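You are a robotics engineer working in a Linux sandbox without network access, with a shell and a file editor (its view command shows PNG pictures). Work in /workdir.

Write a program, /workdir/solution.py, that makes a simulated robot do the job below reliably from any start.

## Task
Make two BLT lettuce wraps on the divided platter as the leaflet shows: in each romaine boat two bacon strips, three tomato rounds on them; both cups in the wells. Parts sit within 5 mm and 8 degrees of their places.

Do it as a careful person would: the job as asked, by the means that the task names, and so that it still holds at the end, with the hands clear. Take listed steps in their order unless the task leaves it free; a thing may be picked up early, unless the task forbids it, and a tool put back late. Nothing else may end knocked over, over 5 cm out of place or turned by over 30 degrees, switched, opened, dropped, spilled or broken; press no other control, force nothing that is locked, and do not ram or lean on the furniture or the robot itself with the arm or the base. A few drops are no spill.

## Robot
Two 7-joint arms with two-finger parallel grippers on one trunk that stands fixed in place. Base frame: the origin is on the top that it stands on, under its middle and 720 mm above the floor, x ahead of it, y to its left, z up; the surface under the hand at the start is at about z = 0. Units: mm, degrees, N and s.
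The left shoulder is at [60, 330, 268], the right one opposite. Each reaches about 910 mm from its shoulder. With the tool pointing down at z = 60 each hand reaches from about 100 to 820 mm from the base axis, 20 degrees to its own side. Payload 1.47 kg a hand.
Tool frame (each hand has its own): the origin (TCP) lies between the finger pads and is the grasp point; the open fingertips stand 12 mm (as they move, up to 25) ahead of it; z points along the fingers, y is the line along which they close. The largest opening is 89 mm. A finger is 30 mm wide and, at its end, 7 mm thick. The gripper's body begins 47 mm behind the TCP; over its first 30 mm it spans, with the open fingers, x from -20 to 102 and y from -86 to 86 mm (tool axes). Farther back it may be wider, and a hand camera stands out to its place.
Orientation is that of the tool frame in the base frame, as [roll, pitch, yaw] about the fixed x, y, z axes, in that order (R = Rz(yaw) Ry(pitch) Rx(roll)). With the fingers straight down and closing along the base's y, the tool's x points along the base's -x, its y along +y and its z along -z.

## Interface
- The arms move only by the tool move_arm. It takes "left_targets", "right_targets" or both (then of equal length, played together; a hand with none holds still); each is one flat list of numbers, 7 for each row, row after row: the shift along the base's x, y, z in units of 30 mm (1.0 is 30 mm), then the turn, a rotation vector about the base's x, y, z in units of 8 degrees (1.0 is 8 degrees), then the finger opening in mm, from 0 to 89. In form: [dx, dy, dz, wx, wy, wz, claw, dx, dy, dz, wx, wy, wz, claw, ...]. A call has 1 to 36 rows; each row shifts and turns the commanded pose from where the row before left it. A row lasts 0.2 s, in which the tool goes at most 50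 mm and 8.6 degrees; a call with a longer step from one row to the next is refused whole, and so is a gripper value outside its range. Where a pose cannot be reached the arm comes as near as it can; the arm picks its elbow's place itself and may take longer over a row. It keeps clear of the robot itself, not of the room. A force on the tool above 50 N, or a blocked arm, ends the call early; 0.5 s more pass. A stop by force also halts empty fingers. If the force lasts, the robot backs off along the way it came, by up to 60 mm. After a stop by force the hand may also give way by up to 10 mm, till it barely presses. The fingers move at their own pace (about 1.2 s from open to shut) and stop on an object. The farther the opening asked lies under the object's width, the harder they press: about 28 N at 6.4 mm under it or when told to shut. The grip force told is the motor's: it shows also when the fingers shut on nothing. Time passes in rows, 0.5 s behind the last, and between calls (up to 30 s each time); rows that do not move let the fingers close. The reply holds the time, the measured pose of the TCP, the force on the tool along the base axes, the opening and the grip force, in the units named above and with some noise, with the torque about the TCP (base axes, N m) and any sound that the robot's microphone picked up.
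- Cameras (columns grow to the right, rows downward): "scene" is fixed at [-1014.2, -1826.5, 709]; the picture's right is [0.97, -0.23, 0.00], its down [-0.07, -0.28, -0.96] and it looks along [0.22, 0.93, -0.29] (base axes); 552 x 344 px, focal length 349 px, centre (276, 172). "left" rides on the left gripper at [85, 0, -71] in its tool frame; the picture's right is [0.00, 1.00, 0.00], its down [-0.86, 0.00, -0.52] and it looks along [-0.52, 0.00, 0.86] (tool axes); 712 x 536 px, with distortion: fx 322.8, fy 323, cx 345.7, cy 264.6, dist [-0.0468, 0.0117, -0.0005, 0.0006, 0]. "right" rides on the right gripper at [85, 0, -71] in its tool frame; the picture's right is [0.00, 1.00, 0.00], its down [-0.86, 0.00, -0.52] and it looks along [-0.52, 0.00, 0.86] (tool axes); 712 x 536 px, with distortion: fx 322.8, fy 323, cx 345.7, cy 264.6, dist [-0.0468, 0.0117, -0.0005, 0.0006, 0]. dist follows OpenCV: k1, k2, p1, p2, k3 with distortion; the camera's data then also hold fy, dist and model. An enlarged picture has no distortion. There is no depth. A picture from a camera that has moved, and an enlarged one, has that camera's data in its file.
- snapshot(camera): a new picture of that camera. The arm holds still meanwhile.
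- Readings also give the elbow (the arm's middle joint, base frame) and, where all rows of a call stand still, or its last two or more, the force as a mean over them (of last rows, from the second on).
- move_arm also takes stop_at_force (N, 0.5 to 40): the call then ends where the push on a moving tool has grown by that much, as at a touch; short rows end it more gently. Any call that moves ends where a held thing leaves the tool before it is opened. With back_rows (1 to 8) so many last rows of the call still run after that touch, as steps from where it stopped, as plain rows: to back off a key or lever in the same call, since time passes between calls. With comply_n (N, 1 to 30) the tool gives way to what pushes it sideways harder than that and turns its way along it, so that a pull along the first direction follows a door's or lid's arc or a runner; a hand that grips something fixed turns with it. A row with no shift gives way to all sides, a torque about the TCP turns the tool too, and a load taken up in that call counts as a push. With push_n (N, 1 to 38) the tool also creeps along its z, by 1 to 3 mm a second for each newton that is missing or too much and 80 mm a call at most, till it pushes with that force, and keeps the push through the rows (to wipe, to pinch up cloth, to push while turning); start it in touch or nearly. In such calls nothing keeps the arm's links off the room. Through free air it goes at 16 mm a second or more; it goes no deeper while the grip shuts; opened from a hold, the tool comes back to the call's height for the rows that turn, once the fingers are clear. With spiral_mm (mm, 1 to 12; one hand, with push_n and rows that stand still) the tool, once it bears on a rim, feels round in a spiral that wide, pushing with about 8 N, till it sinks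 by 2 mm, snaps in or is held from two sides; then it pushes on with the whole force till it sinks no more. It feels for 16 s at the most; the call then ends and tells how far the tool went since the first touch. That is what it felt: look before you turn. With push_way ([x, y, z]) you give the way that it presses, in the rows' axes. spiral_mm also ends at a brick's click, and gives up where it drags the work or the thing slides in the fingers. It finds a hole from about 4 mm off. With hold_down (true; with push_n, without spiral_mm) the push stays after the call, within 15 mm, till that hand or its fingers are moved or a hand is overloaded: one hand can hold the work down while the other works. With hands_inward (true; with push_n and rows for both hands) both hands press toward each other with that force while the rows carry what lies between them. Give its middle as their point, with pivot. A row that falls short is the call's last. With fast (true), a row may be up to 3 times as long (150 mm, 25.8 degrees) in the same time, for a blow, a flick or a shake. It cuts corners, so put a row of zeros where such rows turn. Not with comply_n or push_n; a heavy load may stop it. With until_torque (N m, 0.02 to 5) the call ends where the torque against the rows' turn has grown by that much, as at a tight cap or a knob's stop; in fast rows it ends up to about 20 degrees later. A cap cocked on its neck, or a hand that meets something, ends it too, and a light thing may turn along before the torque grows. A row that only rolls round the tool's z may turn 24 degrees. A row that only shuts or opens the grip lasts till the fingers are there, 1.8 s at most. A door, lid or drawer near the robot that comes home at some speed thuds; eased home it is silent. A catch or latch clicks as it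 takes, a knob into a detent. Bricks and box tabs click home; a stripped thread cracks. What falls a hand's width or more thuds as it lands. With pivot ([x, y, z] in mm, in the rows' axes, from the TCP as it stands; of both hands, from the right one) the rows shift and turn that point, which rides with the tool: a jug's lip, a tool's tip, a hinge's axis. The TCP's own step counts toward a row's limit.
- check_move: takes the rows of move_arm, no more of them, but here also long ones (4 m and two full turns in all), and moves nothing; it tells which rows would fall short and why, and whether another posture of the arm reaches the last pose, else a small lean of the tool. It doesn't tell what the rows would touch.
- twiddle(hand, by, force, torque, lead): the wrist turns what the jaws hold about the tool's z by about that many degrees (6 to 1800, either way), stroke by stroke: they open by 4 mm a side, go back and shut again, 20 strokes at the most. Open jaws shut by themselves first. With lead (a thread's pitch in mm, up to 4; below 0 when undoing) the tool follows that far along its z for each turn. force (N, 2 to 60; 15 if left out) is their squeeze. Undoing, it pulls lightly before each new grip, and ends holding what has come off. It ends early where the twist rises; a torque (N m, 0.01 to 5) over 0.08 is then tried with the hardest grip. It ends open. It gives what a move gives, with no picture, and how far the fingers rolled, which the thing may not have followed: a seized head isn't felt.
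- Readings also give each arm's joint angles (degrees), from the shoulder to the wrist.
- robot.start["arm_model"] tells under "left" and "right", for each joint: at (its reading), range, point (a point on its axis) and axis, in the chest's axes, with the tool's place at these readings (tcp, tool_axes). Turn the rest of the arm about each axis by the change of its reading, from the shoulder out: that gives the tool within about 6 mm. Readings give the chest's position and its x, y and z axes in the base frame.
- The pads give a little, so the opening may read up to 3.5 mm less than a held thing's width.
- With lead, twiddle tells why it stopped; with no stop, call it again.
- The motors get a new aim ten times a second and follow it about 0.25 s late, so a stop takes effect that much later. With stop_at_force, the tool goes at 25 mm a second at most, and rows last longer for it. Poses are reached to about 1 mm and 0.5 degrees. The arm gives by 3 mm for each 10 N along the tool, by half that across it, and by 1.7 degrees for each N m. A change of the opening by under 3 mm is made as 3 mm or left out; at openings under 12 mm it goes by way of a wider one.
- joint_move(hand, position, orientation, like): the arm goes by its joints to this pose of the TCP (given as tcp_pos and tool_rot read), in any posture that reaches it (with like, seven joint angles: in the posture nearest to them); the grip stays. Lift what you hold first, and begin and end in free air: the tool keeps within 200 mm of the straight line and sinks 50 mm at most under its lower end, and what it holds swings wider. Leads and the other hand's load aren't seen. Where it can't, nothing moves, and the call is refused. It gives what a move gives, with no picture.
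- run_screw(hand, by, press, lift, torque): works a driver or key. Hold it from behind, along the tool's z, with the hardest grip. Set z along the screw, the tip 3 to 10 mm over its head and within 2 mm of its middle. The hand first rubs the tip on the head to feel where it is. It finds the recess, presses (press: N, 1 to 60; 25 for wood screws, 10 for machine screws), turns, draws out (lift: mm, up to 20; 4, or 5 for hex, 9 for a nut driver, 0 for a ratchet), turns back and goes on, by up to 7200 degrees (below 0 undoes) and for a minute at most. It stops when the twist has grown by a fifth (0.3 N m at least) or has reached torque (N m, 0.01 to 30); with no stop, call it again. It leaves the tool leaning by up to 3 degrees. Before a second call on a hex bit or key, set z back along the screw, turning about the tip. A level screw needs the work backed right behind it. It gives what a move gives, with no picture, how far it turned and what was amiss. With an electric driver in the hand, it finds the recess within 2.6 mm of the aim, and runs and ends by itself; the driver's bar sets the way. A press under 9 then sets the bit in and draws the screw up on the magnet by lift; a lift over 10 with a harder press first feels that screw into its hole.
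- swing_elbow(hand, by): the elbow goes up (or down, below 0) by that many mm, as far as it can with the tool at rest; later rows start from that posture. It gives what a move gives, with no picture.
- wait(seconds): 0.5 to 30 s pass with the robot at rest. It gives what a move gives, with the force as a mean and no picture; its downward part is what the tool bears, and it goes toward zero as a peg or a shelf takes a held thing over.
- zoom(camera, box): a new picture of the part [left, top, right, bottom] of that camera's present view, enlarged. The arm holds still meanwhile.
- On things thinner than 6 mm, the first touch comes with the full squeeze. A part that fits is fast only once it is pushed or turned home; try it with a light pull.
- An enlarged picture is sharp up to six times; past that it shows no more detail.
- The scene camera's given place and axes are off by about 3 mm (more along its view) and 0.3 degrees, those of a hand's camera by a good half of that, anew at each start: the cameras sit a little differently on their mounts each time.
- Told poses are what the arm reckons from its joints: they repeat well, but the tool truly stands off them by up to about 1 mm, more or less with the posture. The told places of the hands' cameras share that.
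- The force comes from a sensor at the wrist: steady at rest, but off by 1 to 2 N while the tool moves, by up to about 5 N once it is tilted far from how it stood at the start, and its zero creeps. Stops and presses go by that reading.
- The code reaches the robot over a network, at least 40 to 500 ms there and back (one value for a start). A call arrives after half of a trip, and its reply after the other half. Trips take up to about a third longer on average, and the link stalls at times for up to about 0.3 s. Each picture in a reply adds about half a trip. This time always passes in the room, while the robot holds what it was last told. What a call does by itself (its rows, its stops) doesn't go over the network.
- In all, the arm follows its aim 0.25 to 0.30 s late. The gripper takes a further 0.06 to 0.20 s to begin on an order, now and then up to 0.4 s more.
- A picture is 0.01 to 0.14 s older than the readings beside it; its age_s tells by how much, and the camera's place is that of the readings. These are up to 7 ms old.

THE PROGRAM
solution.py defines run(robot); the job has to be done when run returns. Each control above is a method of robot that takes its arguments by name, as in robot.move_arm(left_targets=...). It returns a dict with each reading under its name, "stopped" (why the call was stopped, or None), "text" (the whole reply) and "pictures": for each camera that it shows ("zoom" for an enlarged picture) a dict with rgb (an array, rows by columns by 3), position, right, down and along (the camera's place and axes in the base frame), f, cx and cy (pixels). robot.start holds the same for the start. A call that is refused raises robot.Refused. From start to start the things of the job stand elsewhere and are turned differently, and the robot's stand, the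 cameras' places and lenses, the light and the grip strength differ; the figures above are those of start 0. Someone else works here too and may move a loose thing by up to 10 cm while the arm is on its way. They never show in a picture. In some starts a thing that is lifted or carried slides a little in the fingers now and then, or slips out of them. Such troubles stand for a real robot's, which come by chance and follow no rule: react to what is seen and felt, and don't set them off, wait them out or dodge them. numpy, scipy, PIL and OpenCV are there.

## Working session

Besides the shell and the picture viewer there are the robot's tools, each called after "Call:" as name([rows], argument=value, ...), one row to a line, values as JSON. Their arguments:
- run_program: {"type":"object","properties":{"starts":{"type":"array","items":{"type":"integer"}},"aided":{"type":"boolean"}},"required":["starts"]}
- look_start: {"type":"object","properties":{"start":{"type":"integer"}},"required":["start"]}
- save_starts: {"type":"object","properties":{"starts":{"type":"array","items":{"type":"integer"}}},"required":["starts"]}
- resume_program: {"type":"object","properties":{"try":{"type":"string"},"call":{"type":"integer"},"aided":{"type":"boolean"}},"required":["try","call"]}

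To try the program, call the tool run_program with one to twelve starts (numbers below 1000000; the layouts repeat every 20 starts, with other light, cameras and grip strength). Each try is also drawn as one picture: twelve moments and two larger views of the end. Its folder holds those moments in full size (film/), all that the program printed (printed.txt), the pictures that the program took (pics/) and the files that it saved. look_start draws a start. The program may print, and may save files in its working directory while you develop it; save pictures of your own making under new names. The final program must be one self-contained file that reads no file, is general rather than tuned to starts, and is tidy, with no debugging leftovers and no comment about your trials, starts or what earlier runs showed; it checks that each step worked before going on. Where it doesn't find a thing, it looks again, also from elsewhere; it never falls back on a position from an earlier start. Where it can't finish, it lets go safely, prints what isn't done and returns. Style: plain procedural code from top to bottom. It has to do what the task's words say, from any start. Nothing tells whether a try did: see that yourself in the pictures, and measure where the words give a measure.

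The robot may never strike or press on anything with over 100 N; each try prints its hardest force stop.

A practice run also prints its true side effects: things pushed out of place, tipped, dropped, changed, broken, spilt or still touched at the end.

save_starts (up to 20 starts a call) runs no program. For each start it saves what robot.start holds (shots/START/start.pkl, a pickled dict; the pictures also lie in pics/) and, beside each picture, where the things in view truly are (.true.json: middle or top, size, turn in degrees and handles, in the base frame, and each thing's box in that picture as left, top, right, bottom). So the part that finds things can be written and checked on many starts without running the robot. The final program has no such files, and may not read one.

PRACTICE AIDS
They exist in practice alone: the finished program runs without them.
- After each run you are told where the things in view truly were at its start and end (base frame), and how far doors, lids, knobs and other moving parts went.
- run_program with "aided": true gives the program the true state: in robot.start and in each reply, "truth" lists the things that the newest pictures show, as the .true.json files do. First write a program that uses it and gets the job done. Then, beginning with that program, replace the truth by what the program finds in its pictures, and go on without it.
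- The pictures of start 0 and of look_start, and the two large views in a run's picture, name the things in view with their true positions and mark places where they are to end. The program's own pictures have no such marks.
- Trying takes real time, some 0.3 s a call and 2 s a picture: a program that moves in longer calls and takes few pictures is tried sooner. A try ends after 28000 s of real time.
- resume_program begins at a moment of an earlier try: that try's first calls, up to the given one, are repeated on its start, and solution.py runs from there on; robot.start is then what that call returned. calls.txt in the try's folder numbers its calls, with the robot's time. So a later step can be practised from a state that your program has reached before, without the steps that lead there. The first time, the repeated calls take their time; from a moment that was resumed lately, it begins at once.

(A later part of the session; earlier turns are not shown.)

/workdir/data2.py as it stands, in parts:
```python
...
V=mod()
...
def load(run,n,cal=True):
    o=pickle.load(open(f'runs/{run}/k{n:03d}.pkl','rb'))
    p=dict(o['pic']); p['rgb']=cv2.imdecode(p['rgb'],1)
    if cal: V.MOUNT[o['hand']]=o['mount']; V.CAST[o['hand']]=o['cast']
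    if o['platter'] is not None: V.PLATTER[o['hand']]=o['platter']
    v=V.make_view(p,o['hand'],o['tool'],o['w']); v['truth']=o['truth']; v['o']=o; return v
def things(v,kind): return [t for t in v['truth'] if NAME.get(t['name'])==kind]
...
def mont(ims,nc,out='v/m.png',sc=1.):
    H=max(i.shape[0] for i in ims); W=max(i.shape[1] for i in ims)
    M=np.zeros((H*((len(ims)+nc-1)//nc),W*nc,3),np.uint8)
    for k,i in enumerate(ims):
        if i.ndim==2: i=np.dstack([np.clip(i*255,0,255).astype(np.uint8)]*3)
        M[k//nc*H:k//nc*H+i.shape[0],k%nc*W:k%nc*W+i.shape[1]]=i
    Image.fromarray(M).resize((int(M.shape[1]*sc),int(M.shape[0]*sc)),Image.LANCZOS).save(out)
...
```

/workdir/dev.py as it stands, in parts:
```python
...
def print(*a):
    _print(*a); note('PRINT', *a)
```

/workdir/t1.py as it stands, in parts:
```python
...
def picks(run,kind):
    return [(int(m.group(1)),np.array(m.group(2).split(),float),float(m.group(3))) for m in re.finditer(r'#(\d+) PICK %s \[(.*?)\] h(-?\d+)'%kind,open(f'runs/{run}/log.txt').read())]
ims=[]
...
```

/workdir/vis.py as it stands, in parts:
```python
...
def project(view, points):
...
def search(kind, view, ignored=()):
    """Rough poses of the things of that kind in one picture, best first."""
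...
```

Call:
run_program(starts=[259,247,243,244,249,254,255,256], aided=true)

```text
start 259: the program ran to its end; ended at 908 s after 654 calls; force stops 0; side effects: none; picture: runs/048_start259/film.png
truly, at the start (base frame, mm): romaine boat middle [285.0, 367.0, 20.0], turned -36.0 degrees; crisp bacon strip middle [364.0, -354.0, 18.0], turned -1.0 degrees; crisp bacon strip middle [426.0, -355.0, 18.0], turned -1.0 degrees; roma tomato round middle [288.0, -321.0, 12.0], turned -84.0 degrees; roma tomato round middle [281.0, -397.0, 12.0], turned -66.0 degrees; roma tomato round middle [303.0, -459.0, 12.0], turned -91.0 degrees; romaine boat middle [382.0, 187.0, 21.0], turned -90.0 degrees; crisp bacon strip middle [362.0, -494.0, 18.0], turned -1.0 degrees; crisp bacon strip middle [424.0, -495.0, 18.0], turned -1.0 degrees; roma tomato round middle [206.0, -524.0, 12.0], turned 162.0 degrees; special sauce cup middle [228.0, 210.0, 25.0], turned 10.0 degrees; pickle cup middle [218.0, 89.0, 25.0], turned 1.0 degrees; green prep board middle [350.0, 215.0, 4.0], turned -90.0 degrees; lettuce wrap leaflet middle [610.0, -58.0, 133.0], turned -92.0 degrees; divided platter middle [335.0, -100.0, 7.0], turned -90.0 degrees; bacon rack board middle [331.0, -423.0, 8.0], turned -91.0 degrees
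truly, at the end (base frame, mm): romaine boat middle [335.0, -5.0, 19.0], turned -91.0 degrees; crisp bacon strip middle [337.0, -20.0, 11.0], turned -91.0 degrees; crisp bacon strip middle [339.0, 9.0, 11.0], turned -90.0 degrees; roma tomato round middle [296.0, -3.0, 17.0], turned -82.0 degrees; roma tomato round middle [338.0, -3.0, 17.0], turned -67.0 degrees; roma tomato round middle [381.0, -4.0, 17.0], turned -91.0 degrees; romaine boat middle [335.0, -195.0, 19.0], turned -90.0 degrees; crisp bacon strip middle [338.0, -210.0, 11.0], turned -91.0 degrees; crisp bacon strip middle [338.0, -181.0, 11.0], turned -90.0 degrees; roma tomato round middle [382.0, -196.0, 17.0], turned 92.0 degrees; roma tomato round middle [297.0, -195.0, 17.0], turned 14.0 degrees; roma tomato round middle [338.0, -196.0, 17.0], turned -40.0 degrees; special sauce cup middle [283.0, -99.0, 23.0], turned -20.0 degrees; pickle cup middle [388.0, -101.0, 23.0], turned 32.0 degrees; divided platter middle [335.0, -100.0, 7.0], turned -90.0 degrees; bacon rack board middle [331.0, -423.0, 8.0], turned -91.0 degrees
boat: the boat has slipped
boat: the boat has slipped
boat: the boat has slipped
pickle: the pickle has slipped
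pickle: the arm fell short

start 247: the program ran to its end; ended at 1109 s after 719 calls; force stops 0; side effects: none; picture: runs/048_start247/film.png
truly, at the start (base frame, mm): romaine boat middle [382.0, 459.0, 21.0], turned -90.0 degrees; crisp bacon strip middle [377.0, -195.0, 18.0], turned 0.0 degrees; crisp bacon strip middle [439.0, -195.0, 18.0], turned 0.0 degrees; roma tomato round middle [237.0, -372.0, 12.0], turned 99.0 degrees; roma tomato round middle [319.0, -247.0, 12.0], turned -90.0 degrees; roma tomato round middle [317.0, -301.0, 12.0], turned -90.0 degrees; romaine boat middle [382.0, 337.0, 21.0], turned -90.0 degrees; crisp bacon strip middle [377.0, -335.0, 18.0], turned 0.0 degrees; crisp bacon strip middle [439.0, -335.0, 18.0], turned 0.0 degrees; roma tomato round middle [317.0, -373.0, 12.0], turned -90.0 degrees; roma tomato round middle [226.0, -174.0, 12.0], turned 162.0 degrees; roma tomato round middle [248.0, -307.0, 12.0], turned -139.0 degrees; special sauce cup middle [248.0, 398.0, 25.0], turned -90.0 degrees; pickle cup middle [248.0, 273.0, 25.0], turned -90.0 degrees; lettuce wrap leaflet middle [599.0, -16.0, 133.0], turned -89.0 degrees; divided platter middle [335.0, 50.0, 7.0], turned -90.0 degrees
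truly, at the end (base frame, mm): romaine boat middle [336.0, 147.0, 19.0], turned -90.0 degrees; crisp bacon strip middle [339.0, 162.0, 11.0], turned -91.0 degrees; crisp bacon strip middle [339.0, -30.0, 11.0], turned 89.0 degrees; roma tomato round middle [337.0, -46.0, 17.0], turned 113.0 degrees; roma tomato round middle [295.0, -46.0, 17.0], turned -90.0 degrees; roma tomato round middle [380.0, 146.0, 17.0], turned -129.0 degrees; romaine boat middle [334.0, -46.0, 19.0], turned -90.0 degrees; crisp bacon strip middle [337.0, 133.0, 11.0], turned 90.0 degrees; crisp bacon strip middle [338.0, -61.0, 11.0], turned -90.0 degrees; roma tomato round middle [296.0, 147.0, 17.0], turned -90.0 degrees; roma tomato round middle [338.0, 145.0, 17.0], turned -147.0 degrees; roma tomato round middle [380.0, -45.0, 17.0], turned -142.0 degrees; special sauce cup middle [282.0, 50.0, 23.0], turned 43.0 degrees; pickle cup middle [387.0, 49.0, 23.0], turned -125.0 degrees; divided platter middle [335.0, 50.0, 7.0], turned -90.0 degrees; lettuce wrap leaflet middle [599.0, -16.0, 133.0], turned -89.0 degrees
boat: the boat doesn't sit in its place
tomato: the tomato has slipped
tomato: the fingers have no proper hold on the tomato
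tomato: a finger met the tomato or its neighbour
tomato: the tomato has slipped
pickle: the pickle has slipped
sauce: the sauce has slipped

start 243: the program ran to its end; ended at 3444 s after 1586 calls; force stops 0; side effects: none; picture: runs/048_start243/film.png
truly, at the start (base frame, mm): romaine boat middle [360.0, 418.0, 19.0], turned 74.0 degrees; crisp bacon strip middle [377.0, -295.0, 18.0], turned 0.0 degrees; crisp bacon strip middle [439.0, -295.0, 18.0], turned 0.0 degrees; roma tomato round middle [319.0, -271.0, 12.0], turned 171.0 degrees; roma tomato round middle [317.0, -401.0, 12.0], turned -90.0 degrees; romaine boat middle [384.0, 235.0, 21.0], turned -90.0 degrees; crisp bacon strip middle [377.0, -435.0, 18.0], turned 0.0 degrees; crisp bacon strip middle [439.0, -435.0, 18.0], turned 0.0 degrees; roma tomato round middle [317.0, -473.0, 12.0], turned -90.0 degrees; roma tomato round middle [241.0, -452.0, 12.0], turned -41.0 degrees; special sauce cup middle [251.0, 297.0, 25.0], turned -90.0 degrees; pickle cup middle [224.0, 176.0, 25.0], turned 149.0 degrees; lettuce wrap leaflet middle [605.0, -50.0, 133.0], turned -90.0 degrees; divided platter middle [335.0, -50.0, 7.0], turned -90.0 degrees; green prep board middle [353.0, 263.0, 4.0], turned -90.0 degrees; bacon rack board middle [345.0, -365.0, 8.0], turned -90.0 degrees
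truly, at the end (base frame, mm): romaine boat middle [336.0, 44.0, 19.0], turned -90.0 degrees; crisp bacon strip middle [337.0, 59.0, 11.0], turned -90.0 degrees; crisp bacon strip middle [338.0, -131.0, 11.0], turned 89.0 degrees; roma tomato round middle [295.0, -145.0, 17.0], turned 169.0 degrees; roma tomato round middle [380.0, -146.0, 17.0], turned 56.0 degrees; romaine boat middle [335.0, -146.0, 19.0], turned -91.0 degrees; crisp bacon strip middle [336.0, -162.0, 11.0], turned -91.0 degrees; roma tomato round middle [337.0, -146.0, 17.0], turned 131.0 degrees; roma tomato round middle [295.0, 45.0, 17.0], turned -40.0 degrees; special sauce cup middle [254.0, 190.0, 32.0], turned -145.0 degrees; pickle cup middle [386.0, -50.0, 23.0], turned 136.0 degrees; bacon rack board middle [345.0, -365.0, 8.0], turned -90.0 degrees; green prep board middle [353.0, 263.0, 4.0], turned -90.0 degrees; divided platter middle [335.0, -50.0, 7.0], turned -90.0 degrees; folded t-shirt middle [310.0, -792.0, 31.0], turned -89.0 degrees; folded t-shirt middle [313.0, -788.0, 10.0], turned -91.0 degrees
boat: the boat isn't where it was seen
boat: a finger met the boat or its neighbour
boat: a finger met the boat or its neighbour
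boat: a finger met the boat or its neighbour
boat: a finger met the boat or its neighbour
boat: a finger met the boat or its neighbour
boat: a finger met the boat or its neighbour
boat: the boat has slipped
boat: the boat has slipped
boat: the boat has slipped
boat: the boat has slipped
sauce: the sauce has slipped
sauce: the sauce isn't where it was seen
sauce: the sauce isn't where it was seen
sauce: the sauce isn't where it was seen
sauce: the sauce isn't where it was seen
sauce: the sauce isn't where it was seen
sauce: the sauce isn't where it was seen
sauce: the sauce isn't where it was seen
sauce: the sauce isn't where it was seen
sauce: the sauce isn't where it was seen
sauce: the sauce isn't where it was seen
sauce: the sauce isn't where it was seen
sauce: the sauce isn't where it was seen
sauce: the sauce isn't where it was seen
breaking off: too many setbacks with the sauce
sauce: the sauce isn't where it was seen
sauce: the sauce isn't where it was seen
sauce: the sauce isn't where it was seen
sauce: the sauce isn't where it was seen
sauce: the sauce isn't where it was seen
sauce: the sauce isn't where it was seen
sauce: the sauce isn't where it was seen
sauce: the sauce isn't where it was seen
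sauce: the sauce isn't where it was seen
sauce: the sauce isn't where it was seen
sauce: the sauce isn't where it was seen
sauce: the sauce isn't where it was seen
sauce: the sauce isn't where it was seen
sauce: the sauce isn't where it was seen
breaking off: too many setbacks with the sauce
not done: 1 of 1 places for sauce

start 244: the program ran to its end; ended at 1070 s after 729 calls; force stops 0; side effects: none; picture: runs/048_start244/film.png
truly, at the start (base frame, mm): romaine boat middle [356.0, 377.0, 21.0], turned -87.0 degrees; crisp bacon strip middle [376.0, -287.0, 18.0], turned 1.0 degrees; crisp bacon strip middle [438.0, -286.0, 18.0], turned 1.0 degrees; roma tomato round middle [324.0, -361.0, 12.0], turned 151.0 degrees; roma tomato round middle [212.0, -424.0, 10.0], turned -89.0 degrees; romaine boat middle [418.0, 266.0, 21.0], turned 88.0 degrees; crisp bacon strip middle [378.0, -427.0, 18.0], turned 1.0 degrees; crisp bacon strip middle [440.0, -426.0, 18.0], turned 1.0 degrees; roma tomato round middle [210.0, -265.0, 10.0], turned -90.0 degrees; roma tomato round middle [203.0, -353.0, 9.0], turned 26.0 degrees; pickle cup middle [245.0, 207.0, 25.0], turned -74.0 degrees; lettuce wrap leaflet middle [599.0, -48.0, 133.0], turned -86.0 degrees; divided platter middle [335.0, -50.0, 7.0], turned -90.0 degrees; green prep board middle [329.0, 281.0, 4.0], turned -87.0 degrees; bacon rack board middle [345.0, -358.0, 8.0], turned -89.0 degrees
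truly, at the end (base frame, mm): romaine boat middle [337.0, 47.0, 19.0], turned -91.0 degrees; crisp bacon strip middle [339.0, 33.0, 11.0], turned 89.0 degrees; crisp bacon strip middle [339.0, -161.0, 11.0], turned 90.0 degrees; roma tomato round middle [384.0, 47.0, 25.0], turned 101.0 degrees; roma tomato round middle [382.0, 35.0, 17.0], turned 148.0 degrees; roma tomato round middle [296.0, 48.0, 17.0], turned -81.0 degrees; romaine boat middle [337.0, -146.0, 19.0], turned -91.0 degrees; crisp bacon strip middle [340.0, 61.0, 11.0], turned 89.0 degrees; crisp bacon strip middle [340.0, -131.0, 11.0], turned 91.0 degrees; roma tomato round middle [337.0, 47.0, 17.0], turned -149.0 degrees; roma tomato round middle [338.0, -145.0, 17.0], turned -99.0 degrees; roma tomato round middle [381.0, -146.0, 17.0], turned 76.0 degrees; special sauce cup middle [225.0, 309.0, 25.0], turned -87.0 degrees; pickle cup middle [245.0, 207.0, 25.0], turned -74.0 degrees; lettuce wrap leaflet middle [599.0, -48.0, 133.0], turned -86.0 degrees; divided platter middle [335.0, -50.0, 7.0], turned -90.0 degrees
boat: the boat has slipped
boat: the boat has slipped
boat: the boat has slipped
tomato: the tomato has slipped
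tomato: a finger met the tomato or its neighbour
tomato: a finger met the tomato or its neighbour
a tomato has left its place
tomato: the tomato has slipped
breaking off: no more tomato is to be seen
breaking off: no more tomato is to be seen
not done: 1 of 6 places for tomato
not done: 1 of 1 places for pickle
not done: 1 of 1 places for sauce

start 249: the program ran to its end; ended at 920 s after 699 calls; force stops 0; side effects: blt bacon2 broken; picture: runs/048_start249/film.png
truly, at the start (base frame, mm): romaine boat middle [436.0, 425.0, 20.0], turned -151.0 degrees; crisp bacon strip middle [377.0, -295.0, 18.0], turned 0.0 degrees; crisp bacon strip middle [439.0, -295.0, 18.0], turned 0.0 degrees; roma tomato round middle [317.0, -257.0, 12.0], turned -90.0 degrees; roma tomato round middle [317.0, -329.0, 12.0], turned -90.0 degrees; roma tomato round middle [220.0, -277.0, 12.0], turned -39.0 degrees; romaine boat middle [371.0, 249.0, 21.0], turned -91.0 degrees; crisp bacon strip middle [377.0, -435.0, 18.0], turned 0.0 degrees; crisp bacon strip middle [439.0, -435.0, 18.0], turned 0.0 degrees; roma tomato round middle [317.0, -473.0, 12.0], turned -90.0 degrees; roma tomato round middle [224.0, -361.0, 12.0], turned 78.0 degrees; roma tomato round middle [228.0, -436.0, 12.0], turned 58.0 degrees; special sauce cup middle [226.0, 262.0, 25.0], turned 92.0 degrees; pickle cup middle [235.0, 188.0, 25.0], turned -91.0 degrees; divided platter middle [335.0, -50.0, 7.0], turned -90.0 degrees; lettuce wrap leaflet middle [604.0, -85.0, 133.0], turned -90.0 degrees
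truly, at the end (base frame, mm): romaine boat middle [337.0, 45.0, 19.0], turned -91.0 degrees; crisp bacon strip middle [339.0, 60.0, 11.0], turned -91.0 degrees; crisp bacon strip middle [339.0, -131.0, 11.0], turned -90.0 degrees; roma tomato round middle [382.0, 46.0, 17.0], turned -32.0 degrees; roma tomato round middle [297.0, 45.0, 17.0], turned -141.0 degrees; roma tomato round middle [338.0, -146.0, 17.0], turned -40.0 degrees; romaine boat middle [335.0, -147.0, 19.0], turned -91.0 degrees; crisp bacon strip middle [341.0, 32.0, 11.0], turned -91.0 degrees; crisp bacon strip middle [337.0, -161.0, 11.0], turned -90.0 degrees; roma tomato round middle [339.0, 45.0, 17.0], turned -149.0 degrees; roma tomato round middle [297.0, -145.0, 17.0], turned 69.0 degrees; roma tomato round middle [379.0, -147.0, 17.0], turned 107.0 degrees; special sauce cup middle [284.0, -50.0, 23.0], turned 51.0 degrees; pickle cup middle [386.0, -49.0, 23.0], turned -78.0 degrees; divided platter middle [335.0, -50.0, 7.0], turned -90.0 degrees; lettuce wrap leaflet middle [604.0, -85.0, 133.0], turned -90.0 degrees
tomato: the tomato has slipped
tomato: the tomato has slipped
pickle: the pickle has slipped
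pickle: the pickle isn't where it was seen
pickle: the pickle has slipped
sauce: the sauce has slipped
sauce: the sauce has slipped

start 254: the program ran to its end; ended at 1311 s after 790 calls; force stops 0; side effects: none; picture: runs/048_start254/film.png
truly, at the start (base frame, mm): romaine boat middle [382.0, 409.0, 21.0], turned -90.0 degrees; crisp bacon strip middle [379.0, -270.0, 18.0], turned 1.0 degrees; crisp bacon strip middle [441.0, -268.0, 18.0], turned 1.0 degrees; roma tomato round middle [237.0, -295.0, 12.0], turned 76.0 degrees; roma tomato round middle [319.0, -305.0, 12.0], turned -89.0 degrees; roma tomato round middle [323.0, -229.0, 12.0], turned 59.0 degrees; romaine boat middle [382.0, 287.0, 21.0], turned -90.0 degrees; crisp bacon strip middle [382.0, -410.0, 18.0], turned 1.0 degrees; crisp bacon strip middle [444.0, -408.0, 18.0], turned 1.0 degrees; roma tomato round middle [313.0, -391.0, 12.0], turned -137.0 degrees; roma tomato round middle [216.0, -414.0, 10.0], turned -149.0 degrees; roma tomato round middle [209.0, -218.0, 10.0], turned -92.0 degrees; special sauce cup middle [207.0, 306.0, 23.0], turned -103.0 degrees; lettuce wrap leaflet middle [608.0, 40.0, 133.0], turned -89.0 degrees; divided platter middle [335.0, 0.0, 7.0], turned -90.0 degrees; bacon rack board middle [348.0, -340.0, 8.0], turned -89.0 degrees
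truly, at the end (base frame, mm): romaine boat middle [339.0, 89.0, 19.0], turned -90.0 degrees; crisp bacon strip middle [343.0, 102.0, 11.0], turned 92.0 degrees; crisp bacon strip middle [343.0, 74.0, 11.0], turned 90.0 degrees; roma tomato round middle [381.0, -96.0, 17.0], turned 61.0 degrees; roma tomato round middle [392.0, 101.0, 17.0], turned -87.0 degrees; roma tomato round middle [297.0, -96.0, 17.0], turned 121.0 degrees; romaine boat middle [336.0, -96.0, 19.0], turned -90.0 degrees; crisp bacon strip middle [339.0, -82.0, 11.0], turned 90.0 degrees; crisp bacon strip middle [339.0, -112.0, 11.0], turned 90.0 degrees; roma tomato round middle [338.0, 93.0, 17.0], turned -153.0 degrees; roma tomato round middle [338.0, -96.0, 17.0], turned -139.0 degrees; roma tomato round middle [299.0, 85.0, 17.0], turned -114.0 degrees; special sauce cup middle [206.0, 306.0, 23.0], turned -103.0 degrees; pickle cup middle [380.0, 66.0, 38.0], turned -159.0 degrees; divided platter middle [335.0, 0.0, 7.0], turned -90.0 degrees; lettuce wrap leaflet middle [608.0, 40.0, 133.0], turned -89.0 degrees
boat: the boat has slipped
boat: the boat isn't where it was seen
boat: the boat has slipped
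pickle: the pickle has slipped
pickle: the pickle isn't where it was seen
pickle: the pickle isn't where it was seen
pickle: the pickle isn't where it was seen
pickle: the pickle isn't where it was seen
pickle: the pickle isn't where it was seen
pickle: the pickle isn't where it was seen
pickle: the pickle isn't where it was seen
pickle: the pickle isn't where it was seen
pickle: the pickle isn't where it was seen
pickle: the pickle isn't where it was seen
pickle: the pickle isn't where it was seen
pickle: the pickle isn't where it was seen
breaking off: too many setbacks with the pickle
pickle: the pickle has slipped
pickle: the pickle isn't where it was seen
pickle: the pickle isn't where it was seen
pickle: the pickle isn't where it was seen
pickle: the pickle isn't where it was seen
pickle: the pickle isn't where it was seen
pickle: the pickle isn't where it was seen
pickle: the pickle isn't where it was seen
pickle: the pickle isn't where it was seen
pickle: the pickle isn't where it was seen
pickle: the pickle isn't where it was seen
pickle: the pickle isn't where it was seen
pickle: the pickle isn't where it was seen
breaking off: too many setbacks with the pickle
not done: 1 of 1 places for pickle
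not done: 1 of 1 places for sauce

start 255: the program ran to its end; ended at 1600 s after 1028 calls; force stops 0; side effects: none; picture: runs/048_start255/film.png
truly, at the start (base frame, mm): romaine boat middle [382.0, 459.0, 21.0], turned -90.0 degrees; crisp bacon strip middle [373.0, -195.0, 18.0], turned -2.0 degrees; crisp bacon strip middle [435.0, -197.0, 18.0], turned -2.0 degrees; roma tomato round middle [238.0, -361.0, 12.0], turned 150.0 degrees; roma tomato round middle [309.0, -299.0, 12.0], turned -92.0 degrees; romaine boat middle [382.0, 337.0, 21.0], turned -90.0 degrees; crisp bacon strip middle [368.0, -335.0, 18.0], turned -2.0 degrees; crisp bacon strip middle [430.0, -337.0, 18.0], turned -2.0 degrees; roma tomato round middle [307.0, -371.0, 12.0], turned -92.0 degrees; roma tomato round middle [246.0, -188.0, 12.0], turned -92.0 degrees; roma tomato round middle [203.0, -281.0, 10.0], turned 136.0 degrees; special sauce cup middle [248.0, 398.0, 25.0], turned -90.0 degrees; pickle cup middle [221.0, 263.0, 25.0], turned -31.0 degrees; lettuce wrap leaflet middle [605.0, 50.0, 133.0], turned -90.0 degrees; divided platter middle [335.0, 50.0, 7.0], turned -90.0 degrees; green prep board middle [350.0, 365.0, 4.0], turned -90.0 degrees
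truly, at the end (base frame, mm): romaine boat middle [337.0, 145.0, 19.0], turned -91.0 degrees; crisp bacon strip middle [340.0, 159.0, 11.0], turned -90.0 degrees; crisp bacon strip middle [339.0, 130.0, 11.0], turned -90.0 degrees; roma tomato round middle [379.0, -44.0, 17.0], turned 102.0 degrees; roma tomato round middle [380.0, 143.0, 17.0], turned -83.0 degrees; roma tomato round middle [337.0, -47.0, 17.0], turned -7.0 degrees; romaine boat middle [335.0, -44.0, 19.0], turned -90.0 degrees; crisp bacon strip middle [339.0, -30.0, 11.0], turned -90.0 degrees; crisp bacon strip middle [338.0, -59.0, 11.0], turned -90.0 degrees; roma tomato round middle [292.0, 145.0, 17.0], turned -1.0 degrees; roma tomato round middle [337.0, 144.0, 17.0], turned -66.0 degrees; roma tomato round middle [295.0, -46.0, 17.0], turned 146.0 degrees; special sauce cup middle [283.0, 51.0, 23.0], turned -113.0 degrees; pickle cup middle [386.0, 50.0, 23.0], turned 52.0 degrees; divided platter middle [335.0, 50.0, 7.0], turned -90.0 degrees; green prep board middle [350.0, 365.0, 4.0], turned -90.0 degrees
boat: the boat isn't where it was seen
boat: a finger met the boat or its neighbour
boat: a finger met the boat or its neighbour
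boat: a finger met the boat or its neighbour
boat: a finger met the boat or its neighbour
boat: a finger met the boat or its neighbour
boat: a finger met the boat or its neighbour
tomato: the tomato has slipped
tomato: the tomato isn't where it was seen
tomato: the tomato isn't where it was seen
tomato: the tomato isn't where it was seen
tomato: the tomato isn't where it was seen
tomato: the tomato isn't where it was seen
tomato: the tomato isn't where it was seen
tomato: the tomato isn't where it was seen
tomato: the tomato isn't where it was seen
tomato: the tomato isn't where it was seen
tomato: a finger met the tomato or its neighbour
tomato: a finger met the tomato or its neighbour
tomato: the tomato isn't where it was seen
tomato: the tomato isn't where it was seen
tomato: the tomato isn't where it was seen
tomato: a finger met the tomato or its neighbour
tomato: stopped in row 15 (right hand): the arm was blocked (arm near the robot's body)
pickle: the pickle has slipped
a tomato has left its place
a tomato has left its place

start 256: the program ran to its end; ended at 1446 s after 1050 calls; force stops 0; side effects: none; picture: runs/048_start256/film.png
truly, at the start (base frame, mm): romaine boat middle [396.0, 391.0, 21.0], turned 46.0 degrees; crisp bacon strip middle [377.0, -295.0, 18.0], turned 0.0 degrees; crisp bacon strip middle [439.0, -295.0, 18.0], turned 0.0 degrees; roma tomato round middle [288.0, -267.0, 12.0], turned 174.0 degrees; roma tomato round middle [317.0, -329.0, 12.0], turned -90.0 degrees; roma tomato round middle [317.0, -401.0, 12.0], turned -90.0 degrees; romaine boat middle [423.0, 220.0, 21.0], turned -89.0 degrees; crisp bacon strip middle [377.0, -435.0, 18.0], turned 0.0 degrees; crisp bacon strip middle [439.0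, -435.0, 18.0], turned 0.0 degrees; roma tomato round middle [283.0, -477.0, 12.0], turned 24.0 degrees; roma tomato round middle [221.0, -298.0, 12.0], turned 172.0 degrees; roma tomato round middle [251.0, -387.0, 12.0], turned -45.0 degrees; special sauce cup middle [248.0, 298.0, 25.0], turned -90.0 degrees; pickle cup middle [221.0, 153.0, 25.0], turned -93.0 degrees; green prep board middle [350.0, 265.0, 4.0], turned -90.0 degrees; divided platter middle [335.0, -50.0, 7.0], turned -90.0 degrees
truly, at the end (base frame, mm): romaine boat middle [337.0, 44.0, 19.0], turned -92.0 degrees; crisp bacon strip middle [340.0, 56.0, 11.0], turned -91.0 degrees; crisp bacon strip middle [337.0, -131.0, 11.0], turned 90.0 degrees; roma tomato round middle [295.0, -146.0, 17.0], turned 146.0 degrees; roma tomato round middle [337.0, 46.0, 17.0], turned -142.0 degrees; roma tomato round middle [379.0, 46.0, 17.0], turned -92.0 degrees; romaine boat middle [334.0, -146.0, 19.0], turned -91.0 degrees; crisp bacon strip middle [339.0, 28.0, 11.0], turned 88.0 degrees; crisp bacon strip middle [337.0, -161.0, 11.0], turned -91.0 degrees; roma tomato round middle [295.0, 47.0, 17.0], turned -48.0 degrees; roma tomato round middle [338.0, -146.0, 17.0], turned 175.0 degrees; roma tomato round middle [380.0, -146.0, 17.0], turned -8.0 degrees; special sauce cup middle [248.0, 298.0, 25.0], turned -90.0 degrees; pickle cup middle [388.0, -55.0, 27.0], turned -162.0 degrees; divided platter middle [335.0, -50.0, 7.0], turned -90.0 degrees; lettuce wrap leaflet middle [611.0, -107.0, 133.0], turned -90.0 degrees
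boat: the boat has slipped
boat: the boat has slipped
boat: the boat has slipped
tomato: the tomato has slipped
tomato: the tomato has slipped
tomato: the tomato isn't where it was seen
tomato: a finger met the tomato or its neighbour
tomato: the tomato isn't where it was seen
tomato: a finger met the tomato or its neighbour
tomato: the tomato isn't where it was seen
tomato: a finger met the tomato or its neighbour
tomato: the tomato isn't where it was seen
tomato: a finger met the tomato or its neighbour
tomato: the tomato isn't where it was seen
tomato: a finger met the tomato or its neighbour
tomato: the tomato isn't where it was seen
tomato: a finger met the tomato or its neighbour
tomato: a finger met the tomato or its neighbour
breaking off: too many setbacks with the tomato
a tomato has left its place
a tomato has left its place
a tomato has left its place
a pickle has left its place
a pickle has left its place
a pickle has left its place
a pickle has left its place
a pickle has left its place
a pickle has left its place
a pickle has left its place
a pickle has left its place
a pickle has left its place
a pickle has left its place
a pickle has left its place
a pickle has left its place
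a pickle has left its place
a pickle has left its place
a pickle has left its place
a pickle has left its place
a pickle has left its place
a pickle has left its place
a pickle has left its place
a pickle has left its place
a pickle has left its place
a pickle has left its place
a pickle has left its place
a pickle has left its place
not done: 1 of 1 places for pickle
not done: 1 of 1 places for sauce
```

```bash
cd /workdir; for s in 243 255; do echo == $s; grep -E "boat|room|DRAG|dragged" runs/048_start$s/log.txt | grep -v -E "seen|held" | sed -E 's/ +/ /g' | grep -A19 "isn't where" | cut -c1-105; grep -E "boat|room|DRAG|dragged" runs/048_start$s/log.txt | grep -E "room|DRAG|PICK" | head -14| sed -E 's/ +/ /g' | cut -c1-90; done
```

```text
== 243
 49.9 #8 PICK boat [383.9 236.0 20.9] h-0 t2 179.90
 64.4 #11 PICK boat [326.0 228.3 21.1] h-0 t4 179.64
 86.8 #15 PICK boat [325.6 228.6 21.0] h-0 t4 179.64
 112.8 #20 room [29.0 -15.9] 49.54
 123.4 #20 DRAG [29.0 -15.9 0.0 0.0 0.0 0.0] 10.78 -0.10 [-0.1 0.1 0.6] [70 -16 -56 165 -3
 138.9 #22 PICK boat [337.9 222.6 21.0] h-0 t2 179.62
 164.2 #26 PICK boat [337.0 222.6 20.8] h-1 t3 179.41
 189.2 #31 room [13.2 -16.0] 39.65
 199.6 #31 DRAG [13.2 -16.0 0.0 0.0 0.0 0.0] 10.94 0.10 [-0.1 0.3 0.4] [30 -8 -9 164 -3 23
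 213.0 #33 PICK boat [344.2 216.0 21.0] h-1 t2 179.48
 234.6 #37 PICK boat [343.4 216.1 20.8] h-1 t4 179.25
 261.0 #42 room [12.9 -15.8] 33.46
 271.3 #42 DRAG [12.9 -15.8 0.0 0.0 0.0 0.0] 10.95 0.10 [-0.1 0.0 0.7] [42 -6 -21 162 -6 2
 284.6 #44 PICK boat [350.7 209.6 21.0] h-1 t2 179.46
== 255
 51.0 #8 PICK boat [381.3 337.6 21.1] h0 t2 180.29
 65.8 #11 PICK boat [327.5 334.9 21.1] h0 t3 180.34
 98.8 #15 PICK boat [326.2 334.8 21.0] h1 t3 180.54
 146.6 #20 room [19.7 -13.1] 52.84
 155.8 #20 DRAG [19.7 -13.1 0.0 0.0 0.0 0.0] 11.07 -0.10 [0.2 -0.7 0.6] [-129 -20 117 143 
 174.9 #22 PICK boat [335.0 330.0 21.1] h1 t2 180.55
 213.2 #26 PICK boat [334.1 329.3 21.0] h1 t3 180.62
 259.2 #31 room [13.9 -16.3] 42.31
 267.8 #31 DRAG [13.9 -16.3 0.0 0.0 0.0 0.0] 10.95 0.10 [0.2 0.2 0.5] [129 -22 -118 141 14
 287.7 #33 PICK boat [340.7 323.9 21.1] h0 t2 180.42
 312.4 #37 PICK boat [339.3 324.0 20.9] h1 t3 180.60
 335.6 #42 room [13.0 -16.7] 35.27
 344.5 #42 DRAG [13.0 -16.7 0.0 0.0 0.0 0.0] 11.33 0.00 [0.3 -0.3 0.7] [30 -12 -33 167 -16
 357.0 #44 PICK boat [348.2 316.7 21.1] h1 t2 180.64
```

```bash
cd /workdir && grep -E "follow" runs/048_start256/log.txt | awk '$5>2.5' | sed -E 's/ +/ /g' | head -8; grep -E "pickle|follow" runs/048_start256/log.txt | awk '$1>1150' | grep -v seen | head -24 | sed -E 's/ +/ /g' | cut -c1-130; grep -B1 -A3 "grip bacon" runs/048_start249/log.txt | grep -E "grip|ground" | cut -c1-60
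```

```text
1153.1 #219 measured pickle [221.3 153.9 27.2] h1 t1 1.00 | err [0.3 0.9 2.2] t0
1155.3 #220 measured pickle [221.6 153.9 27.2] h1 t1 0.99 | err [0.6 0.9 2.2] t0
1165.0 #220 grip pickle 52.00 55.80 16.50
1165.0 #221 held pickle [0.6 0.4 24.3] [-0.3 0.0] 0.98 16.50 | err [1.1 1.6 2.1] t0
1170.1 #222 held pickle [0.6 0.5 24.4] [0.1 0.0] 0.98 16.90 | err [2.0 -0.4 2.3] t0
1170.1 #222 follow 1.00 0.92 [0.9 -0.0 0.0]
1175.4 #222 INJECT pickle [52.2 0.6 56.4]
1176.2 #223 held pickle [1.2 0.4 27.7] [13.2 -8.0] 0.57 1.20 | err [0.1 -0.5 10.2] t0
1184.8 #224 follow 1.00 0.31 [0.2 0.2 -0.0]
1184.8 #224 placed pickle (52, 0, 15.5) [-0.7 -3.0 0.0] 0.13 4.82 1.00 | err [-2.6 1.6 -4.5] t13 TRUE [1.0 -5.0 4.5] y-162
1186.2 #225 follow 1.00 0.34 [-0.2 -0.2 -0.0]
1186.2 #225 placed pickle (52, 0, 15.5) [-0.5 -3.6 0.0] 0.18 7.12 1.00 | err [-2.4 0.9 -4.5] t13 TRUE [1.0 -5.0 4.5] y-162
1188.0 #226 follow 1.00 0.16 [0.0 -0.1 -0.0]
1188.0 #226 placed pickle (52, 0, 15.5) [-0.5 -4.1 0.0] 0.36 9.14 1.00 | err [-2.4 0.4 -4.5] t13 TRUE [1.0 -5.0 4.5] y-162
1188.0 #226 PRINT a pickle has left its place
1195.5 #228 follow 1.00 0.31 [0.2 0.1 -0.0]
1195.5 #228 placed pickle (52, 0, 15.5) [-0.6 -3.2 0.0] 0.08 6.34 1.00 | err [-2.5 1.3 -4.5] t13 TRUE [1.0 -5.0 4.5] y-162
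1197.7 #229 follow 1.00 0.25 [-0.2 0.1 -0.0]
1197.7 #229 placed pickle (52, 0, 15.5) [-0.3 -3.5 0.0] 0.11 7.85 1.00 | err [-2.2 1.0 -4.5] t13 TRUE [1.0 -5.0 4.5] y-162
1199.4 #230 follow 0.99 0.07 [0.0 -0.1 -0.0]
1199.4 #230 placed pickle (52, 0, 15.5) [-0.6 -4.2 0.0] 0.24 9.66 0.99 | err [-2.4 0.4 -4.5] t13 TRUE [1.0 -5.0 4.5] y-162
1199.4 #230 PRINT a pickle has left its place
1206.9 #232 follow 1.00 0.46 [0.4 0.1 -0.0]
1206.9 #232 placed pickle (52, 0, 15.5) [-0.5 -3.2 0.0] 0.07 5.95 0.99 | err [-2.4 1.4 -4.5] t13 TRUE [1.0 -5.0 4.5] y-162
 142.5 #25 ground 16.3 True
 147.6 #25 grip bacon 26.00 26.70 2.40
 181.4 #32 ground 16.2 True
 189.8 #32 grip bacon 26.00 25.70 0.00
 193.8 #32 grip bacon 25.10 24.40 0.00
 197.6 #32 grip bacon 24.20 24.40 0.00
 201.4 #32 grip bacon 23.30 24.10 0.20
 205.7 #32 grip bacon 22.40 23.80 2.60
 238.6 #39 ground 16.1 True
 243.3 #39 grip bacon 26.00 26.70 1.80
 275.2 #46 ground 16.3 False
 279.6 #46 grip bacon 26.00 26.10 10.50
 284.5 #46 grip bacon 25.10 26.40 2.70
```

```bash
cd /workdir && grep -E "sauce" runs/048_start243/log.txt | grep -A7 INJECT | sed -E 's/ +/ /g' | cut -c1-120;  grep -E "pickle" runs/048_start254/log.txt | grep -A9 INJECT | sed -E 's/ +/ /g' | cut -c1-120; grep "placed tomato (-38, 96" runs/048_start255/log.txt | tail -4 | sed -E 's/ +/ /g' | cut -c1-140; python3 - <<'E'
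from data2 import *
import re
ims=[]
for run,kind in (('048_start243','sauce'),('048_start254','pickle')):
    L=open(f'runs/{run}/log.txt').read(); L=L[L.index('INJECT '+kind):]
    n=int(re.search(r'#(\d+) PICK '+kind,L).group(1))
    for k in (n,n+1,n+2):
        v=load(run,k); t=things(v,kind)[0]; 
        if k==n: print({a:b for a,b in t.items() if a not in('box',)})
        c=V.project(v,np.array([t['centre']],float))[0].astype(int)
        im=cv2.copyMakeBorder(v['rgb'],200,200,200,200,0)[c[1]+200-100:c[1]+200+100,c[0]+200-130:c[0]+200+130]
        ims.append(np.ascontiguousarray(cv2.resize(im,None,fx=1.6,fy=1.6)[::-1,::-1]))
mont(ims,3)
E
```

```text
1342.5 #182 INJECT sauce [-21.8 211.0 237.9]
1344.7 #183 seen sauce [273.8 -131.8 23.1] h-0 t36 0.51 False
1344.7 #183 seen sauce [236.8 177.8 23.5] h3 t38 0.76 False
1344.7 #183 seen sauce [274.5 32.0 23.2] h4 t35 0.49 False
1344.7 #183 seen sauce [547.5 -94.2 22.8] h5 t8 0.36 False
1344.7 #183 seen sauce [493.6 -322.4 22.9] h2 t4 0.16 False
1344.7 #183 seen sauce [219.7 -306.1 23.3] h11 t18 0.39 False
1344.7 #183 seen sauce [342.6 -189.0 23.2] h8 t36 0.50 False
 965.1 #136 INJECT pickle [25.1 57.9 81.3]
 966.5 #137 held pickle [0.8 0.8 24.3] [11.2 -5.0] 0.29 0.00 | err [31.0 -75.6 25.7] t31
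 968.8 #138 held pickle [0.4 0.8 23.6] [-7.7 3.6] 0.42 0.10 | err [30.3 -75.0 61.9] t31
 971.0 #138 PRINT pickle: the pickle has slipped
 972.5 #139 seen pickle [355.7 78.2 22.5] h6 t32 1.00 False
 972.5 #139 PICK pickle [355.7 78.2 22.5] h6 t32 270
 981.1 #140 measured pickle [357.8 76.2 28.9] h6 t32 0.26 | err [-0.2 2.2 -9.1] t31
 981.1 #140 PRINT pickle: the pickle isn't where it was seen
 986.5 #141 seen pickle [355.5 78.2 22.4] h6 t32 1.00 False
 986.5 #141 PICK pickle [355.5 78.2 22.4] h6 t32 270
--
1175.5 #171 INJECT pickle [43.9 55.3 80.3]
1176.7 #172 held pickle [1.0 0.8 23.7] [11.4 -4.3] 0.29 0.30 | err [7.1 -60.0 16.3] t1
1179.1 #173 held pickle [0.7 0.8 22.6] [-7.5 2.6] 0.32 0.00 | err [8.1 -66.7 62.8] t35
1181.3 #173 PRINT pickle: the pickle has slipped
1182.8 #174 seen pickle [378.5 69.8 22.5] h6 t36 1.00 False
1182.8 #174 PICK pickle [378.5 69.8 22.5] h6 t36 270
1188.4 #175 measured pickle [379.1 69.1 25.0] h6 t36 0.28 | err [-0.9 3.1 -13.0] t35
1188.4 #175 PRINT pickle: the pickle isn't where it was seen
1193.5 #176 seen pickle [378.3 69.5 22.5] h6 t36 1.00 False
1193.5 #176 PICK pickle [378.3 69.5 22.5] h6 t36 270
1451.0 #242 placed tomato (-38, 96, 10) [-4.2 -1.0 0.0] 0.09 2.93 0.89 | err [-0.1 -0.1 -0.1] t0 TRUE [-5.0 -1.0 0.0] y0
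1505.9 #251 placed tomato (-38, 96, 10) [-4.3 -1.2 0.0] 0.08 3.26 0.94 | err [0.0 -0.3 -0.0] t0 TRUE [-5.0 -1.0 0.0] y-1
1598.2 #264 placed tomato (-38, 96, 10) [-4.3 -1.5 0.0] 0.05 1.40 1.00 | err [-0.1 -0.7 -0.1] t0 TRUE [-5.0 -1.0 0.0] y-1
1600.1 #265 placed tomato (-38, 96, 10) [-4.0 -1.5 0.0] -0.09 1.99 0.99 | err [0.1 -0.7 -0.1] t0 TRUE [-5.0 -1.0 0.0] y-1
{'name': 'special sauce cup', 'centre': [254.0, 190.0, 32.0], 'size': [56.0, 56.0, 33.0], 'yaw': -145.0, 'tilt': 79, 'foot_top_z': [-3.0, 68.0]}
{'name': 'pickle cup', 'centre': [358.0, 74.0, 38.0], 'size': [56.0, 56.0, 33.0], 'yaw': -145.0, 'tilt': 31, 'foot_top_z': [3.0, 72.0]}
```

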